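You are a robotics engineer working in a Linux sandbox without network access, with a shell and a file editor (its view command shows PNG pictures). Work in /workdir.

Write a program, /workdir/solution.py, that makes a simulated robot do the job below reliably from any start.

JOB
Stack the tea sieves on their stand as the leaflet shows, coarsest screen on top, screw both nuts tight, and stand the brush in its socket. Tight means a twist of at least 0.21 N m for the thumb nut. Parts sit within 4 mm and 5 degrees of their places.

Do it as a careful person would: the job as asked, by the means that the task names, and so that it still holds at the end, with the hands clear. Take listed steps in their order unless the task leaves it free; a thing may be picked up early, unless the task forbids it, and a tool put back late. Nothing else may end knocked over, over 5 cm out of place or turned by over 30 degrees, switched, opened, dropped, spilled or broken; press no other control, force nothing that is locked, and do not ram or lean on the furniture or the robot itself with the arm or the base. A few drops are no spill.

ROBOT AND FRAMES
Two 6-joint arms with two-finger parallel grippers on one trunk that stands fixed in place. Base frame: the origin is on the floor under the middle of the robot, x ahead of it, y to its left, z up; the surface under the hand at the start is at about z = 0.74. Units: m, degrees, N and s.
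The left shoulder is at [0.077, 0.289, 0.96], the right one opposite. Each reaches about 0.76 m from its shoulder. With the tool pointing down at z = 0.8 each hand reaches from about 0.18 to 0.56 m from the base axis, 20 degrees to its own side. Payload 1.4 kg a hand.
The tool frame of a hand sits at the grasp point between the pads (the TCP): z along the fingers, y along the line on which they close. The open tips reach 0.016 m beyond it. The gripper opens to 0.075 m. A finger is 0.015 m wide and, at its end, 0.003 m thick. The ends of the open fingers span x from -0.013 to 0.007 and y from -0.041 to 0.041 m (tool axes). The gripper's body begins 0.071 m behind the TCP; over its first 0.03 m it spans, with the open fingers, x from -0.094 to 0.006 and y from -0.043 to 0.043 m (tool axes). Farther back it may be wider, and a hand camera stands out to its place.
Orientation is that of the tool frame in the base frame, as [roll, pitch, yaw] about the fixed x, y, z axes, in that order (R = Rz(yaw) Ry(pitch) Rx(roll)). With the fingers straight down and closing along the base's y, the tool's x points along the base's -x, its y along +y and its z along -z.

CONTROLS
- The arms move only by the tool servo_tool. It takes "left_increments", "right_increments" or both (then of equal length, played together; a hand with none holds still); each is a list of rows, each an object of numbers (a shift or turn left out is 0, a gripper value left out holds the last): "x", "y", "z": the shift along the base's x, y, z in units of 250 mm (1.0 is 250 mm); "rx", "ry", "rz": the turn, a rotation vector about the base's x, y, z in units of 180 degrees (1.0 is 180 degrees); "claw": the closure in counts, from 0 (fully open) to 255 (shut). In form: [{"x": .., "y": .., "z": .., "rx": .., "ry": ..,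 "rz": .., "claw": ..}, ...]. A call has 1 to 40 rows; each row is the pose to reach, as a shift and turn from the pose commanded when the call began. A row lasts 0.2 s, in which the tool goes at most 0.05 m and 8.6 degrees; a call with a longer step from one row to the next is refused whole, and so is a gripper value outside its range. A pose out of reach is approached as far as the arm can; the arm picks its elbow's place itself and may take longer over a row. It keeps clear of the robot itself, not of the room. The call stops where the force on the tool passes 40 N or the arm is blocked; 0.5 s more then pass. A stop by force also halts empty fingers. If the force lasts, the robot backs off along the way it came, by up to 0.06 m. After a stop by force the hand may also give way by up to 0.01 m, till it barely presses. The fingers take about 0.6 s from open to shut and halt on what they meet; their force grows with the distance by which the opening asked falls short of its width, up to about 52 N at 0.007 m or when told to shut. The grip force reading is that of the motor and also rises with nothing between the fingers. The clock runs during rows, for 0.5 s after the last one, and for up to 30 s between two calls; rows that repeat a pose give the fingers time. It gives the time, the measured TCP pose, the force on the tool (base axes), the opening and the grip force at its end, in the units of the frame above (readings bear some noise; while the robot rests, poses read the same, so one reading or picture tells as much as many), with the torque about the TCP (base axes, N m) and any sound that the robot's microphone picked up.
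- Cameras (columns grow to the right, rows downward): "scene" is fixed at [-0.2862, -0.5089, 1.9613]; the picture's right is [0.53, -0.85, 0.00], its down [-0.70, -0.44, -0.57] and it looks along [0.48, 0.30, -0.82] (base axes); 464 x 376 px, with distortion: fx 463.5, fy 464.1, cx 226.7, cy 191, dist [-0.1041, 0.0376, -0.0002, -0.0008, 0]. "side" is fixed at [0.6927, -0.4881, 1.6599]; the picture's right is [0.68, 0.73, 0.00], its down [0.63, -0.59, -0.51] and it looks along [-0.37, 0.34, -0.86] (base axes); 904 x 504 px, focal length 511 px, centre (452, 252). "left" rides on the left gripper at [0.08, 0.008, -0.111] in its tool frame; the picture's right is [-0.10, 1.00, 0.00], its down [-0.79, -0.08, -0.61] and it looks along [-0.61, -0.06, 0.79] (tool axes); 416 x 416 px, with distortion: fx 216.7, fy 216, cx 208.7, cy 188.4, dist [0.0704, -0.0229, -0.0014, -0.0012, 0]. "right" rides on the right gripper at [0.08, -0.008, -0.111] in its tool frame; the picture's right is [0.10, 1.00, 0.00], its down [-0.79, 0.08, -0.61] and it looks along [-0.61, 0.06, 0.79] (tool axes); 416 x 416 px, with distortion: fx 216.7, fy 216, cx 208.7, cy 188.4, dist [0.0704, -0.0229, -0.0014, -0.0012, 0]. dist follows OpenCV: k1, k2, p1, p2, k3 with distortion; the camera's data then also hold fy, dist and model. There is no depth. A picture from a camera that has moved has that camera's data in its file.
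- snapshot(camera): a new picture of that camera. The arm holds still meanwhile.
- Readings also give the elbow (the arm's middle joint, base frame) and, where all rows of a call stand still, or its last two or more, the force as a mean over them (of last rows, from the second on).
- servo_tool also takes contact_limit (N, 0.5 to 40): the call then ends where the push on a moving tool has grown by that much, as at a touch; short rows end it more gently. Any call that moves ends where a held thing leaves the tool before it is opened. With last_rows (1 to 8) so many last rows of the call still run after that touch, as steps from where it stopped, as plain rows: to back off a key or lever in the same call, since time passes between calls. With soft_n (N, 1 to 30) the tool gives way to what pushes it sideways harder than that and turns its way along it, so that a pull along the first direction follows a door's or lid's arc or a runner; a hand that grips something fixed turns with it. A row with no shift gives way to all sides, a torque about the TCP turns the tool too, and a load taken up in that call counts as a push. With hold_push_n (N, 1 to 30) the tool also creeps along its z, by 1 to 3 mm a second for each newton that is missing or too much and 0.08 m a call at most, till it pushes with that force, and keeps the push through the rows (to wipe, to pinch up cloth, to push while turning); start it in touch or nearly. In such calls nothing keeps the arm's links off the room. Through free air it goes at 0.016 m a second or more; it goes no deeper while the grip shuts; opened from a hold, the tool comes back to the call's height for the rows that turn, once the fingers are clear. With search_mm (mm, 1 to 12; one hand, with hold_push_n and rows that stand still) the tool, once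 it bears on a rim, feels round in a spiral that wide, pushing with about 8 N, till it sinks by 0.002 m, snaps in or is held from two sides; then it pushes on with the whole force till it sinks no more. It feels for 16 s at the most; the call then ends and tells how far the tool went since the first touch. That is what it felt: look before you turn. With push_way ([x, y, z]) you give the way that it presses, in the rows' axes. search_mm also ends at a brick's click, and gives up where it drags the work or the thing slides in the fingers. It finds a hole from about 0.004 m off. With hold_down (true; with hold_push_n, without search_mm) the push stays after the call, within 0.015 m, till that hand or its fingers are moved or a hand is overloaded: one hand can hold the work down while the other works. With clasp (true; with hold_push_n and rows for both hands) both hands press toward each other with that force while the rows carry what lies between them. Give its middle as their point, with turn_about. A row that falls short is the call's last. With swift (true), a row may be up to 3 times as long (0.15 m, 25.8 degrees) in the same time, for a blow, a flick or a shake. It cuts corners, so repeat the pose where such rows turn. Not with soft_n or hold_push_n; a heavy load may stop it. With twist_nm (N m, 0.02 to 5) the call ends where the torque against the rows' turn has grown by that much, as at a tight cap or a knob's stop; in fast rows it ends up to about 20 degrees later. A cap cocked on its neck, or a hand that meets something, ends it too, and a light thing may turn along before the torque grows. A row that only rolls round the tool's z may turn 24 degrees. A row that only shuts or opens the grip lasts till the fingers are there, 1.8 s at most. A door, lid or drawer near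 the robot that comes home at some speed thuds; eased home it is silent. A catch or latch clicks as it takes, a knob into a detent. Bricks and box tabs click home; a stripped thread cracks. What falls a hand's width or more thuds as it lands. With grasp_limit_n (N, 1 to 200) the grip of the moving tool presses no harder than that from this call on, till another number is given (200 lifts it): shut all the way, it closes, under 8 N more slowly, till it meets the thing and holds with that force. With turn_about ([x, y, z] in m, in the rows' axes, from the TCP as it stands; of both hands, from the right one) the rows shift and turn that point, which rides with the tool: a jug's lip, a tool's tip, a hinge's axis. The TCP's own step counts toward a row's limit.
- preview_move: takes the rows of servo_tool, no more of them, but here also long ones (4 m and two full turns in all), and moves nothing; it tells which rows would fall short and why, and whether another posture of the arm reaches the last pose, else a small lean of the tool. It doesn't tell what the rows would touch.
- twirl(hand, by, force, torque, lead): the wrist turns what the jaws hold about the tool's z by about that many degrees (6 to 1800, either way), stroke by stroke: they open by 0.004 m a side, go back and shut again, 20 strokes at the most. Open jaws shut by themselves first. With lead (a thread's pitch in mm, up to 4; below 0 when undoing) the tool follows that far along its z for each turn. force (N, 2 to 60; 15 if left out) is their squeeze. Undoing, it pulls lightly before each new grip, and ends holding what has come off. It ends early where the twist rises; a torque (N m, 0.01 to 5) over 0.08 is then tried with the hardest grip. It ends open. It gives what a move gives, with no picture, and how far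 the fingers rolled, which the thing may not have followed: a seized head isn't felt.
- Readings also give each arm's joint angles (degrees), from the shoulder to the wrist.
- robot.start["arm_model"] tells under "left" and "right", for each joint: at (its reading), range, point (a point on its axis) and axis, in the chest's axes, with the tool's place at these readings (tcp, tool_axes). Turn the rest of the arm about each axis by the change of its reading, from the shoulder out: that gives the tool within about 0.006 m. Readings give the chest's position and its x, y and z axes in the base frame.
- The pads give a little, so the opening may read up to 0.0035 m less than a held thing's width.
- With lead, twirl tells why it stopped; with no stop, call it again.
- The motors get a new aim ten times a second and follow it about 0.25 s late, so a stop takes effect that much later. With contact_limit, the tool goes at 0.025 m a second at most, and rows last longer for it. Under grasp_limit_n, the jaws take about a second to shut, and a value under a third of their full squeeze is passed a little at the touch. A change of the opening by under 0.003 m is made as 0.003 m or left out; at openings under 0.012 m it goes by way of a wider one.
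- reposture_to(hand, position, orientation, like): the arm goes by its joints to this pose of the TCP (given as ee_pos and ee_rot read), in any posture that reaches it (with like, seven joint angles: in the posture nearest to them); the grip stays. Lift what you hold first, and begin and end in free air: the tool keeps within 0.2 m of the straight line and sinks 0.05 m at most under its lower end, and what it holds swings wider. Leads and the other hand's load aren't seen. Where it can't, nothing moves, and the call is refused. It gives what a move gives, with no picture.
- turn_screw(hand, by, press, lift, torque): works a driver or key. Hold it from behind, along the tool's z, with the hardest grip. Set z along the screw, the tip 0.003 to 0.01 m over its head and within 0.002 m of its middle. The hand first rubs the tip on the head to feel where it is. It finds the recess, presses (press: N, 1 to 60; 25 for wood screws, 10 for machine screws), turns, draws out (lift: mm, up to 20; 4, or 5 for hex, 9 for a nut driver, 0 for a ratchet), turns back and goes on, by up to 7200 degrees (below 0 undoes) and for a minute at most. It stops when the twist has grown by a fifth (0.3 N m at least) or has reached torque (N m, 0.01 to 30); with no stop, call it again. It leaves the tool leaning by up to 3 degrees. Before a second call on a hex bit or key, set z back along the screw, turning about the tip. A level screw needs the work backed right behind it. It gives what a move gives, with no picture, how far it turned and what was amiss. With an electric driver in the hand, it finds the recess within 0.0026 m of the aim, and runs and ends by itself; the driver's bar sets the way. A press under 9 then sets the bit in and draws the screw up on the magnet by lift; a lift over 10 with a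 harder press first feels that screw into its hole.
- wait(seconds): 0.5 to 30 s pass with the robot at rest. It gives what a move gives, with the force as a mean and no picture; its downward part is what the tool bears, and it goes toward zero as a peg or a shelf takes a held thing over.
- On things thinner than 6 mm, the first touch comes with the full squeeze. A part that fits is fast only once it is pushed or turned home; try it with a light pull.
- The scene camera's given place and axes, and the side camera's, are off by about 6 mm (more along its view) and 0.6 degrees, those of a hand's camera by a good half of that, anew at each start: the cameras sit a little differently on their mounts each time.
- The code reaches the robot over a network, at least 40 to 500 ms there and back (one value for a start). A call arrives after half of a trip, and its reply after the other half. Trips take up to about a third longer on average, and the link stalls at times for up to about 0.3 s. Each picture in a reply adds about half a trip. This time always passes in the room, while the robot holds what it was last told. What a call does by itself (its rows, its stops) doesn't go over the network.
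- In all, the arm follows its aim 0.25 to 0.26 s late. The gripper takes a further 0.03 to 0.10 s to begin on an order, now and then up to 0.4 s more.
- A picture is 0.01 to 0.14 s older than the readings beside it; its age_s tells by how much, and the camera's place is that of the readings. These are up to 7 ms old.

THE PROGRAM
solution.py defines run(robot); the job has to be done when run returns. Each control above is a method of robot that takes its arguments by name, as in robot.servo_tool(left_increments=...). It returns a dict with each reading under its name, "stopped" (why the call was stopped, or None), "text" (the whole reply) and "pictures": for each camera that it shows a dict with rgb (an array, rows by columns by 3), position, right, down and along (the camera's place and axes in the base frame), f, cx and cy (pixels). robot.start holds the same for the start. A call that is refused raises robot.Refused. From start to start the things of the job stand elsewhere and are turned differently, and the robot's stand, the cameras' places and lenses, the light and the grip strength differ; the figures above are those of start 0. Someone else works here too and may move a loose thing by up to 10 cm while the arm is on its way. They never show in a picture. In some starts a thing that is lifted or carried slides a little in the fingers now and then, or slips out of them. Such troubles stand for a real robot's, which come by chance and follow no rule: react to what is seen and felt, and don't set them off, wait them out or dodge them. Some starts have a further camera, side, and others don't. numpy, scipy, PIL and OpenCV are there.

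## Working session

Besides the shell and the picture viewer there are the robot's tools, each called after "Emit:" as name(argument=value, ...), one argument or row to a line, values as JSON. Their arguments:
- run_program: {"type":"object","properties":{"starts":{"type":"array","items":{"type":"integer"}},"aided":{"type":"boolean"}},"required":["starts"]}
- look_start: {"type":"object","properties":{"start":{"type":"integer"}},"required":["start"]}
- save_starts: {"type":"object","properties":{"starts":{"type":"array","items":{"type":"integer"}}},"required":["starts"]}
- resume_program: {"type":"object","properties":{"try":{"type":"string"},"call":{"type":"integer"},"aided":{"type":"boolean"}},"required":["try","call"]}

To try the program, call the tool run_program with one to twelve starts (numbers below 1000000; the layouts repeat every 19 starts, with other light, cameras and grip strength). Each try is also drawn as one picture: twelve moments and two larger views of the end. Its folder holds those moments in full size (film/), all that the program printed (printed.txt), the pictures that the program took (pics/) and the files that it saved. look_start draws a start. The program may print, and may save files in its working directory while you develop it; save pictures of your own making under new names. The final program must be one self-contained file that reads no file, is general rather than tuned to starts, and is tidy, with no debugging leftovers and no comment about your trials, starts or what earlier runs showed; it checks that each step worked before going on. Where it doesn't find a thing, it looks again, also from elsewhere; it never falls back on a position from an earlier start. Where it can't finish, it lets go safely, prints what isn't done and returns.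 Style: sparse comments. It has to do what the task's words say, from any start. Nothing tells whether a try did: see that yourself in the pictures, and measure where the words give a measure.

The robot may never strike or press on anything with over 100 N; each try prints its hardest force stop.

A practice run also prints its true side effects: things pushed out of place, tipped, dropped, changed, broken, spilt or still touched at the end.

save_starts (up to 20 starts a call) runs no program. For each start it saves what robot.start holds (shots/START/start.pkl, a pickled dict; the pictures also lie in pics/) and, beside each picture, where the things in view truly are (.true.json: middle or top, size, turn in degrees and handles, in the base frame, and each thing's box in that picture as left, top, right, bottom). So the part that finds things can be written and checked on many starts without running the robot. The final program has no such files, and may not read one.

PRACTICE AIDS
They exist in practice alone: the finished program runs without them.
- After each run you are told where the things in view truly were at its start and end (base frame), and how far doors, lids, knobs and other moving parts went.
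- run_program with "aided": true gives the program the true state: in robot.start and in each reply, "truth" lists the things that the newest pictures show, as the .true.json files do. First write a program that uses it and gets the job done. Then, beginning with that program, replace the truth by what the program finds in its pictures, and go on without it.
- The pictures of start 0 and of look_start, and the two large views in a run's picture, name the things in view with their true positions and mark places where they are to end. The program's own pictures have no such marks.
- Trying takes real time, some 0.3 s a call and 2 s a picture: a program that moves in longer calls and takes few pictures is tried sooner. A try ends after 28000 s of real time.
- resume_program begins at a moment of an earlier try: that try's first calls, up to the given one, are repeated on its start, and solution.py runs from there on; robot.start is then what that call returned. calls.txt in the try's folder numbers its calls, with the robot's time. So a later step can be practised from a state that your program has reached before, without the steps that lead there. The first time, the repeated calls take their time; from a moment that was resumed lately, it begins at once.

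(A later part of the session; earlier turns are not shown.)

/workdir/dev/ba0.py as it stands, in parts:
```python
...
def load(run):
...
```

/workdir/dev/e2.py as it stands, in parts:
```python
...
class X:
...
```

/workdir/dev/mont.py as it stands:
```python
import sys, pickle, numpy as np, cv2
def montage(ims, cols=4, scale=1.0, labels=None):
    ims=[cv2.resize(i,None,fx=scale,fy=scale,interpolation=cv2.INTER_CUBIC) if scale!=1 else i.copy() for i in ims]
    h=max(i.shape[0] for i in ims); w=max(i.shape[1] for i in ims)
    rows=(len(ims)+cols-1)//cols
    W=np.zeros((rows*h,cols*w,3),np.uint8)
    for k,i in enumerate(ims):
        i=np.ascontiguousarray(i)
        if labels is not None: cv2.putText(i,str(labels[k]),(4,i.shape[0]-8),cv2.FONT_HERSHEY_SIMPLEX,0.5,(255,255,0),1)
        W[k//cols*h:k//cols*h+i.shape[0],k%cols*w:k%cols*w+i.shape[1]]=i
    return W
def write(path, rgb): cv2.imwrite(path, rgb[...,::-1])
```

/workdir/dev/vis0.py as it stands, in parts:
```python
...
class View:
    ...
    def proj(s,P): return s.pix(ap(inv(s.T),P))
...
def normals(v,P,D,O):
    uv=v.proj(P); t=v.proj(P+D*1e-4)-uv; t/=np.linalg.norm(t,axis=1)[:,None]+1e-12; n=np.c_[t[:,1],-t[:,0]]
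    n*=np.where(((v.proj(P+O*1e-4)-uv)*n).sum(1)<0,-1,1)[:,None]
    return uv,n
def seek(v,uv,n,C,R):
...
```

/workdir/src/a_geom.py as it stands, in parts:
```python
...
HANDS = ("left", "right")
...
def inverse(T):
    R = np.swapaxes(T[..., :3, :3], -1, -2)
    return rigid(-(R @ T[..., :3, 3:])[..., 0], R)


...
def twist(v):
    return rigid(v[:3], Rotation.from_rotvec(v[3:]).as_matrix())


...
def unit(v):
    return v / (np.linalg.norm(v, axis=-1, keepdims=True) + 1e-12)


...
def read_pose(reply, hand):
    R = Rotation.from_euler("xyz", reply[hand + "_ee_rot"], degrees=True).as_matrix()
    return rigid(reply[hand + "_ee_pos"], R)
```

```bash
cd /workdir; cat > dev/fing.py <<'EOF'
import sys; sys.path.insert(0,'dev')
from vis0 import View, normals, seek
from mont import *
import pickle
exec(open('src/a_geom.py').read())
from scipy.optimize import least_squares
V=[]
for s in (0,2,3,5,8,9,16,17):
    L=pickle.load(open(f'runs/004_start{s}/log.pkl','rb'))
    for h in HANDS:
        ps=[e[2]['pictures'][h] for e in L if e[0]=='snapshot' and e[1]['camera']==h]
        p=dict(L[0][2]['pictures'][h]); p['rgb']=np.mean([q['rgb'] for q in ps],0).astype(np.uint8)
        v=View(p); v.T=inverse(read_pose(L[0][2],h))@v.T; v.T0=v.T.copy(); v.h=h; V.append(v)
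        if s in(0,17): print(h,np.round(v.T[:3,3],4),np.round(Rotation.from_matrix(v.T[:3,:3]).as_rotvec(degrees=True),2))
W=.0375
zi=np.array([.0135,.008,.0,-.01,-.02,-.03]); zo=np.array([.0135,.006,-.004,-.016,-.028,-.04])
def curves(g):
    out=[]
    for s in (1,-1):
        out.append((np.c_[g[:6],np.full(6,s*W),zi],(-1,-s,0)))
        out.append((np.c_[np.full(6,.006),s*(W+g[6:12]),zo],(0,s,0)))
        out.append((np.array([[g[12],s*(W+.0005),.016],[g[12],s*(W+.002),.016]]),(0,0,1)))
    P=[];D=[];O=[]
    for c,o in out:
        for a,b in zip(c[:-1],c[1:]):
            for u in (.2,.5,.8): P.append(a+u*(b-a)); D.append(unit(b-a)); O.append(o)
    return np.array(P),np.array(D),np.array(O,float)
g=np.r_[-.003,-.009,-.017,-.027,-.038,-.05, .003,.004,.007,.011,.015,.02, -.001]; X=np.zeros((len(V),6))
for k,v in enumerate(V):
    P,D,O=curves(g); best=(-1e9,)
    for t in itertools.product(np.arange(-9,9.1,1.5),np.arange(-9,9.1,1.5),np.arange(-9,9.1,3)):
        v.T=v.T0@twist(np.r_[np.array(t)/1e3,0,0,0]); uv,n=normals(v,P,D,O); f=lambda q:v.lab[np.round(q[:,1]).astype(int),np.round(q[:,0]).astype(int),0]
        sc=np.clip(f(uv+3*n)-f(uv-3*n),0,15).sum()
        if sc>best[0]: best=(sc,t)
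    X[k,:3]=np.array(best[1])/1e3
for R in (8,5,3,2,2):
    M=[]
    for v,x in zip(V,X):
        v.T=v.T0@twist(x); P,D,O=curves(g); uv,n=normals(v,P,D,O); d,s=seek(v,uv,n,np.tile([-1.,0,0],(len(P),1)),R); M.append((uv+n*d[:,None],n,np.clip(s/4,0,1)))
    def res(y):
        P=curves(y[:13])[0]; r=[]
        for v,x,(t,n,w) in zip(V,y[13:].reshape(-1,6),M):
            v.T=v.T0@twist(x); r+=[((v.proj(P)-t)*n).sum(1)*w/.3, x/[.003,.003,.004,.004,.004,.004]]
        return np.concatenate(r)
    o=least_squares(res,np.r_[g,X.ravel()],loss='soft_l1',x_scale=1e-3,max_nfev=15); g=o.x[:13]; X=o.x[13:].reshape(-1,6)
    print(R,np.round(g*1e3,1),np.median(abs(o.fun))*.3)
print(np.round(X[:,:3]*1e3,1).tolist()); print(np.round(X.mean(0)*1e3,1))
ims=[]
for v,x in list(zip(V,X))[:2]:
    v.T=v.T0@twist(x); im=cv2.resize((255*(v.rgb[140:300]/255)**.6).astype(np.uint8),None,fx=3,fy=3,interpolation=cv2.INTER_CUBIC)
    for p in v.proj(curves(g)[0]): cv2.circle(im,tuple(np.round(((p-(0,140)+.5)*3-.5)*8).astype(int)),9,(0,255,255),-1,cv2.LINE_AA,3)
    ims.append(im)
write('tmp/a.png',montage(ims,1))
EOF
python3 dev/fing.py
```

```text
left [ 0.081   0.0073 -0.1106] [-28.44 -31.34  91.88]
right [ 0.0805 -0.0066 -0.111 ] [-30.5  -27.75  81.2 ]
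left [ 0.0811  0.0069 -0.1109] [-28.26 -31.35  91.82]
right [ 0.0812 -0.0063 -0.1109] [-30.43 -27.74  81.1 ]
8 [ -7.  -13.3 -19.4 -25.3 -29.  -42.9   2.6   4.1   5.3   8.9  14.2  19.
   4.7] 0.21287269458847188
5 [ -8.6 -13.2 -19.9 -25.9 -32.2 -37.9   2.1   3.6   5.1   8.1  13.5  18.4
   4.8] 0.12512838834674025
3 [ -8.2 -13.1 -19.9 -26.1 -32.4 -38.9   1.5   3.1   4.6   7.3  12.6  17.5
   4. ] 0.10805129082432602
2 [ -7.2 -11.9 -19.  -25.3 -31.6 -38.1   1.2   2.8   4.5   6.8  12.   17.
   3.2] 0.09610748046370567
2 [ -6.5 -11.2 -18.3 -24.8 -31.1 -37.5   0.9   2.7   4.4   6.7  11.8  16.8
   2.7] 0.09313513475270103
[[4.2, 1.0, -3.0], [-0.9, 2.1, -1.8], [-0.4, 1.7, -4.8], [-1.2, 2.2, 3.2], [5.3, 2.6, 1.4], [4.6, 1.8, -2.2], [2.4, -0.6, -4.4], [3.8, 4.8, -0.2], [1.4, -3.8, -0.1], [0.1, 4.0, -10.2], [0.1, 2.6, 4.0], [-0.5, 3.9, 3.9], [-2.3, 1.7, -4.4], [0.9, 2.2, -1.1], [1.0, 3.1, 1.8], [-1.9, -0.0, -0.7]]
[ 1.   1.8 -1.2  0.7  1.4  0.9]
```

View /workdir/tmp/a.png

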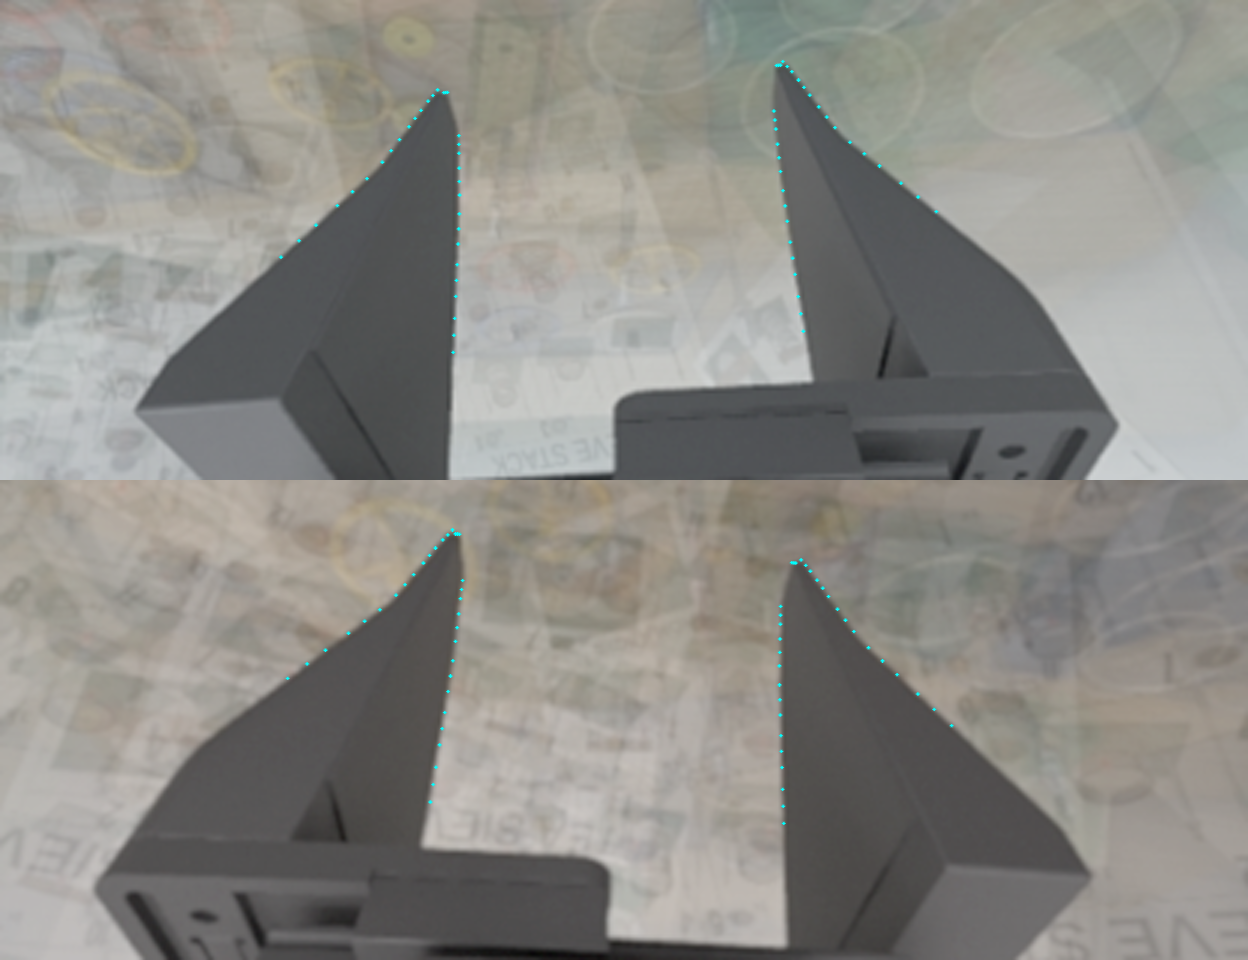

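```bash
cd /workdir; ls; cat src/a_geom.py
```

```text
dev
pics
runs
shots
solution.py
src
start0
tmp
"""Stacks the tea sieves on their stand, clamps them and stands the brush in its socket."""
import itertools

import cv2
import numpy as np
from scipy.spatial.transform import Rotation

HANDS = ("left", "right")
SIDE = {"left": 1, "right": -1}
TABLE = 0.74
UP = np.array([0.0, 0.0, 1.0])


# ---------------------------------------------------------------- geometry

def turn(axis, angle):
    """Rotation matrices about a coordinate axis; the angle (radians) may be an array."""
    c, s = np.cos(angle), np.sin(angle)
    i, j = (axis + 1) % 3, (axis + 2) % 3
    R = np.zeros(np.shape(angle) + (3, 3))
    R[..., axis, axis] = 1
    R[..., i, i], R[..., i, j], R[..., j, i], R[..., j, j] = c, -s, s, c
    return R


def rigid(p=(0, 0, 0), R=np.eye(3)):
    p = np.asarray(p, float)
    T = np.zeros(np.broadcast_shapes(p.shape[:-1], R.shape[:-2]) + (4, 4))
    T[..., :3, :3], T[..., :3, 3], T[..., 3, 3] = R, p, 1
    return T


def inverse(T):
    R = np.swapaxes(T[..., :3, :3], -1, -2)
    return rigid(-(R @ T[..., :3, 3:])[..., 0], R)


def apply(T, points):
    return np.asarray(points) @ T[:3, :3].T + T[:3, 3]


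def twist(v):
    return rigid(v[:3], Rotation.from_rotvec(v[3:]).as_matrix())


def rotvec(R):
    return Rotation.from_matrix(R[..., :3, :3]).as_rotvec()


def shifted(T, d):
    return rigid(d) @ T


def raised(T, dz):
    return shifted(T, UP * dz)


def turned_about(T, point, R):
    return rigid(point, R) @ shifted(T, -np.asarray(point))


def yaw_of(T):
    return np.arctan2(T[1, 0], T[0, 0])


def tilt_of(T):
    return np.degrees(np.arccos(np.clip(T[2, 2], -1, 1)))


def wrap(angle):
    return (angle + np.pi) % (2 * np.pi) - np.pi


def unit(v):
    return v / (np.linalg.norm(v, axis=-1, keepdims=True) + 1e-12)


def pointing(azimuth, tilt, lean=0.0):
    """Tool axes: fingers down, tipped ahead by tilt and sideways by lean, facing azimuth (degrees)."""
    return turn(2, np.radians(azimuth)) @ turn(0, np.radians(lean)) @ turn(1, np.pi - np.radians(tilt))


def between(A, B, step=0.01, angle=4.0):
    """Poses on the straight way from A to B, without A."""
    d, r = B[:3, 3] - A[:3, 3], rotvec(B @ inverse(A))
    n = int(max(1, np.ceil(np.linalg.norm(d) / step), np.ceil(np.degrees(np.linalg.norm(r)) / angle)))
    u = np.arange(1, n + 1)[:, None] / n
    return rigid(A[:3, 3] + u * d, Rotation.from_rotvec(u * r).as_matrix() @ A[:3, :3])


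# ---------------------------------------------------------------- arm kinematics

SHOULDER, UPPER_ARM, FOREARM, ELBOW_BEND, WRIST = 0.02, 0.264, 0.2523, np.radians(13.76), 0.074
WRIST_TO_TCP = np.array([0.044, 0.0, 0.166])
JOINT_LOW = np.radians([-140, -88, 13.76, -88, -88, -118])
JOINT_HIGH = np.radians([140, 118, 175, 88, 88, 118])


def arm_base(hand):
    return np.array([0.06, 0.3 * SIDE[hand], 0.96])


def forward(hand, q):
    """Tool poses for joint angles q (..., 6), signed alike for both arms."""
    a2, a3, a4 = q[..., 1], q[..., 1] + q[..., 2] - ELBOW_BEND, q[..., 1] + q[..., 2] + q[..., 3]
    r = SHOULDER + UPPER_ARM * np.sin(a2) + FOREARM * np.sin(a3) + WRIST * np.sin(a4)
    z = UPPER_ARM * np.cos(a2) + FOREARM * np.cos(a3) + WRIST * np.cos(a4)
    R = turn(2, q[..., 0]) @ turn(1, a4) @ turn(0, q[..., 4]) @ turn(2, q[..., 5])
    wrist = np.stack([r * np.cos(q[..., 0]), r * np.sin(q[..., 0]), z], -1)
    return rigid(arm_base(hand) + wrist + R @ WRIST_TO_TCP, R)


def joints(hand, T):
    """Joint angles for tool poses; the elbow comes out beyond straight where a pose is too far."""
    w = T[..., :3, 3] - T[..., :3, :3] @ WRIST_TO_TCP - arm_base(hand)
    q1 = np.arctan2(w[..., 1], w[..., 0])
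    R = turn(2, -q1) @ T[..., :3, :3]
    a4 = np.arctan2(R[..., 0, 2], R[..., 2, 2]) % (2 * np.pi)
    q5 = -np.arcsin(np.clip(R[..., 1, 2], -1, 1))
    q6 = np.arctan2(R[..., 1, 0], R[..., 1, 1])
    r = np.hypot(w[..., 0], w[..., 1]) - SHOULDER - WRIST * np.sin(a4)
    z = w[..., 2] - WRIST * np.cos(a4)
    c = (r * r + z * z - UPPER_ARM ** 2 - FOREARM ** 2) / (2 * UPPER_ARM * FOREARM)
    bend = np.arccos(np.clip(c, -1, 1)) - np.maximum(c - 1, 0)
    q2 = np.arctan2(r, z) - np.arctan2(FOREARM * np.sin(bend), UPPER_ARM + FOREARM * np.cos(bend))
    q3 = bend + ELBOW_BEND
    return np.stack([q1, q2, q3, a4 - q2 - q3, q5, q6], -1)


def read_pose(reply, hand):
    R = Rotation.from_euler("xyz", reply[hand + "_ee_rot"], degrees=True).as_matrix()
    return rigid(reply[hand + "_ee_pos"], R)
```

```bash
cd /workdir; cat dev/e2.py dev/e2a.py dev/vis0.py dev/mont.py
```

```text
import pickle
LOG=[]
class X:
    def __init__(s, robot):
        s.robot = robot; s.last = robot.start
        s.cmd = {h: read_pose(robot.start, h) for h in HANDS}
        LOG.append(('start', {}, robot.start, None))
    def call(s, name, **kw):
        r = getattr(s.robot, name)(**kw)
        if 'left_ee_pos' in r: s.last = r
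        LOG.append((name, kw, r, {h: c.copy() for h, c in s.cmd.items()}))
        return r
    def move(s, goals, step=0.035, astep=7, claw=None, hold=0, **kw):
        n=max(len(between(s.cmd[h],T,step,astep)) for h,T in goals.items())
        for h,T in goals.items():
            A = s.cmd[h]; d = T[:3,3]-A[:3,3]; rv = np.degrees(rotvec(T@inverse(A))); rows = []
            for k in list(range(1, n+1))+[n]*hold:
                u = k/n; row = dict(zip(('x','y','z','rx','ry','rz'), map(float, np.r_[d*u/0.25, rv*u/180])))
                if claw is not None: row['claw'] = claw
                rows.append(row)
            s.cmd[h] = T.copy(); kw[h+'_increments']=rows
        r = s.call('servo_tool', **kw)
        for k in r:
            if 'reach' in k or 'clear' in k: print(k, r[k])
        if r['stopped']: print(r['stopped'])
        return r
    def snap(s, c): return s.call('snapshot', camera=c)
def save(): pickle.dump(LOG, open('log.pkl','wb'))
def run(robot):
    x=X(robot)
    try:
        for p,az,t in [((.26,.24,1.03),-10,8),((.37,.38,1.0),5,12),((.38,.12,1.0),-35,15),((.46,.2,.98),-15,25),((.33,.2,.97),-75,10),((.42,.3,.97),40,15),((.3,.12,.98),0,0)]:
            x.move({h:rigid((p[0],p[1]*SIDE[h],p[2]),pointing(az*SIDE[h],t)) for h in HANDS},hold=1)
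            for h in HANDS: x.snap(h)
    finally: save()
import numpy as np, cv2, pickle
from scipy.spatial.transform import Rotation as Rot
def rigid(p=(0,0,0), R=None):
    T=np.eye(4); T[:3,3]=p
    if R is not None: T[:3,:3]=R
    return T
def rz(d): return Rot.from_euler('z',d,degrees=True).as_matrix()
def inv(T): return rigid(-T[:3,:3].T@T[:3,3], T[:3,:3].T)
def ap(T,P): return P@T[:3,:3].T+T[:3,3]
def expm(x): return rigid(x[:3], Rot.from_rotvec(x[3:]).as_matrix())
def pose_of(r, h): return rigid(r[h+'_ee_pos'], Rot.from_euler('xyz', r[h+'_ee_rot'], degrees=True).as_matrix())
class View:
    def __init__(s,pic):
        s.rgb=pic['rgb']; s.f=np.array([pic['f'],pic.get('fy',pic['f'])]); s.c=np.array([pic['cx'],pic['cy']]); s.k=np.array(pic.get('dist',np.zeros(5)),float)
        R=np.stack([pic['right'],pic['down'],pic['along']],1); U,_,V=np.linalg.svd(R); s.T=rigid(pic['position'],U@V); s.T0=s.T.copy()
        s.lab=cv2.GaussianBlur(cv2.cvtColor(s.rgb.astype(np.float32)/255,cv2.COLOR_RGB2Lab),(0,0),0.6)
        s.mask=np.ones(s.rgb.shape[:2],np.uint8)
    def pix(s,C):
        z=np.maximum(C[...,2],1e-3); x=np.clip(C[...,0]/z,-1.6,1.6); y=np.clip(C[...,1]/z,-1.6,1.6); r=x*x+y*y; k=s.k; g=1+r*(k[0]+r*k[1])
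        return np.stack([x*g+2*k[2]*x*y+k[3]*(r+2*x*x), y*g+k[2]*(r+2*y*y)+2*k[3]*x*y],-1)*s.f+s.c
    def proj(s,P): return s.pix(ap(inv(s.T),P))
    def ray(s,uv):
        K=np.array([[s.f[0],0,s.c[0]],[0,s.f[1],s.c[1]],[0,0,1]])
        n=cv2.undistortPointsIter(np.asarray(uv,float).reshape(-1,1,2),K,s.k,None,None,(3,30,1e-9))[:,0]
        return np.c_[n,np.ones(len(n))]
    def free(s,uv):
        h,w=s.mask.shape; i=np.round(uv).astype(int); ok=(i[:,0]>2)&(i[:,0]<w-3)&(i[:,1]>2)&(i[:,1]<h-3)
        return ok&(s.mask[np.clip(i[:,1],0,h-1),np.clip(i[:,0],0,w-1)]>0)
L=(1,0,0); DK=(-1,0,0)
# features: (name, kind, params, colour of the inside against the outside)
def rect(n,a,b,z,col,m=0.0,cx=0,cy=0): 
    return [(n,'line',((cx+a,cy-b+m,z),(cx+a,cy+b-m,z),(1,0,0)),col),(n,'line',((cx-a,cy-b+m,z),(cx-a,cy+b-m,z),(-1,0,0)),col),
            (n+"'",'line',((cx-a+m,cy+b,z),(cx+a-m,cy+b,z),(0,1,0)),col),(n+"'",'line',((cx-a+m,cy-b,z),(cx+a-m,cy-b,z),(0,-1,0)),col)]
def samples(feats, eye, dens):
    out=[]
    for j,(n,kind,a,col,*o) in enumerate(feats):
        if kind=='circle':
            cx,cy,z,r=a; m=max(10,int(2*np.pi*r*dens)); t=np.arange(m)*2*np.pi/m; O=np.c_[np.cos(t),np.sin(t),0*t]; P=O*r+(cx,cy,z); D=np.c_[-O[:,1],O[:,0],0*t]
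        elif kind=='line':
            p,q,u=map(np.array,a); m=max(3,int(np.linalg.norm(q-p)*dens)); t=(np.arange(m)+.5)/m; P=p+t[:,None]*(q-p); D=np.tile((q-p)/np.linalg.norm(q-p),(m,1)); O=np.tile(u*1.,(m,1))
        else:
            cx,cy,r,z0,z1=a; d=eye[:2]-(cx,cy); dn=np.linalg.norm(d)
            if dn<r*1.3: continue
            m=max(2,int((z1-z0)*dens*dn/np.hypot(dn,eye[2]-z0))); b=np.arctan2(d[1],d[0])+np.repeat([1,-1],m)*np.arccos(r/dn); O=np.c_[np.cos(b),np.sin(b),0*b]
            P=O*r+(cx,cy,0); P[:,2]=np.tile(z0+(np.arange(m)+.5)/m*(z1-z0),2); D=np.tile([0,0,1.],(2*m,1))
        k=np.ones(len(P),bool)
        if o: 
            face=np.einsum('ij,ij->i',O,eye-P)/np.linalg.norm(eye-P,axis=1); k=face>0.05 if o[0]=='near' else face<-0.05
        C=np.tile(np.array(col if col is not None else (0,0,0),float),(len(P),1))
        out.append((P[k],D[k],O[k],C[k],np.full(k.sum(),j)))
    return [np.concatenate(x) for x in zip(*out)]
def hidden(solids, eye, P, pad=0.0):
    d=eye-P; n=np.linalg.norm(d,axis=1); d=d/n[:,None]; d=np.where(abs(d)<1e-9,1e-9,d); hit=np.zeros(len(P),bool)
    for s in solids:
        if s[0]=='box':
            lo=(np.array(s[1])-pad-P)/d; hi=(np.array(s[2])+pad-P)/d
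            a=np.maximum(np.minimum(lo,hi).max(1),0.003); b=np.minimum(np.maximum(lo,hi).min(1),n); hit|=b>a
        else:
            _,cx,cy,ri,ro,z0,z1=s
            t0=(z0-pad-P[:,2])/d[:,2]; t1=(z1+pad-P[:,2])/d[:,2]; a=np.maximum(np.minimum(t0,t1),0.003); b=np.minimum(np.maximum(t0,t1),n)
            q=P[:,:2]-(cx,cy); e=d[:,:2]; rad=lambda t: np.linalg.norm(q+e*t[:,None],axis=1)
            tm=np.clip(-(q*e).sum(1)/(e*e).sum(1),a,b)
            hit|=(b>a)&(rad(tm)<ro+pad)&(np.maximum(rad(a),rad(b))>ri-pad)
    return hit
def normals(v,P,D,O):
    uv=v.proj(P); t=v.proj(P+D*1e-4)-uv; t/=np.linalg.norm(t,axis=1)[:,None]+1e-12; n=np.c_[t[:,1],-t[:,0]]
    n*=np.where(((v.proj(P+O*1e-4)-uv)*n).sum(1)<0,-1,1)[:,None]
    return uv,n
def seek(v,uv,n,C,R):
    s=np.arange(-R-1,R+1.01,0.5); t=np.c_[-n[:,1],n[:,0]]; prof=0
    for o in (-1.2,0,1.2):
        q=(uv[:,None]+n[:,None]*s[:,None]+t[:,None]*o).astype(np.float32)
        prof=prof+cv2.remap(v.lab,q[...,0],q[...,1],cv2.INTER_LINEAR,borderMode=cv2.BORDER_REPLICATE)/3
    g=prof[:,:-2]-prof[:,2:]; s=s[1:-1]
    sc=np.where(C.any(1)[:,None],np.einsum('ijk,ik->ij',g,C/(np.linalg.norm(C,axis=1)[:,None]+1e-9)),np.linalg.norm(g,axis=2))
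    pk=(sc[:,1:-1]>=sc[:,:-2])&(sc[:,1:-1]>=sc[:,2:]); w=np.where(pk,sc[:,1:-1],0)*np.exp(-0.5*(s[1:-1]/(0.7*R))**2)
    j=w.argmax(1)+1; i=np.arange(len(j)); a,b,c=sc[i,j-1],sc[i,j],sc[i,j+1]
    return s[j]+0.25*(a-c)/np.minimum(a-2*b+c,-1e-6), np.where(w.max(1)>0,b,0)
import sys, pickle, numpy as np, cv2
def montage(ims, cols=4, scale=1.0, labels=None):
    ims=[cv2.resize(i,None,fx=scale,fy=scale,interpolation=cv2.INTER_CUBIC) if scale!=1 else i.copy() for i in ims]
    h=max(i.shape[0] for i in ims); w=max(i.shape[1] for i in ims)
    rows=(len(ims)+cols-1)//cols
    W=np.zeros((rows*h,cols*w,3),np.uint8)
    for k,i in enumerate(ims):
        i=np.ascontiguousarray(i)
        if labels is not None: cv2.putText(i,str(labels[k]),(4,i.shape[0]-8),cv2.FONT_HERSHEY_SIMPLEX,0.5,(255,255,0),1)
        W[k//cols*h:k//cols*h+i.shape[0],k%cols*w:k%cols*w+i.shape[1]]=i
    return W
def write(path, rgb): cv2.imwrite(path, rgb[...,::-1])
```

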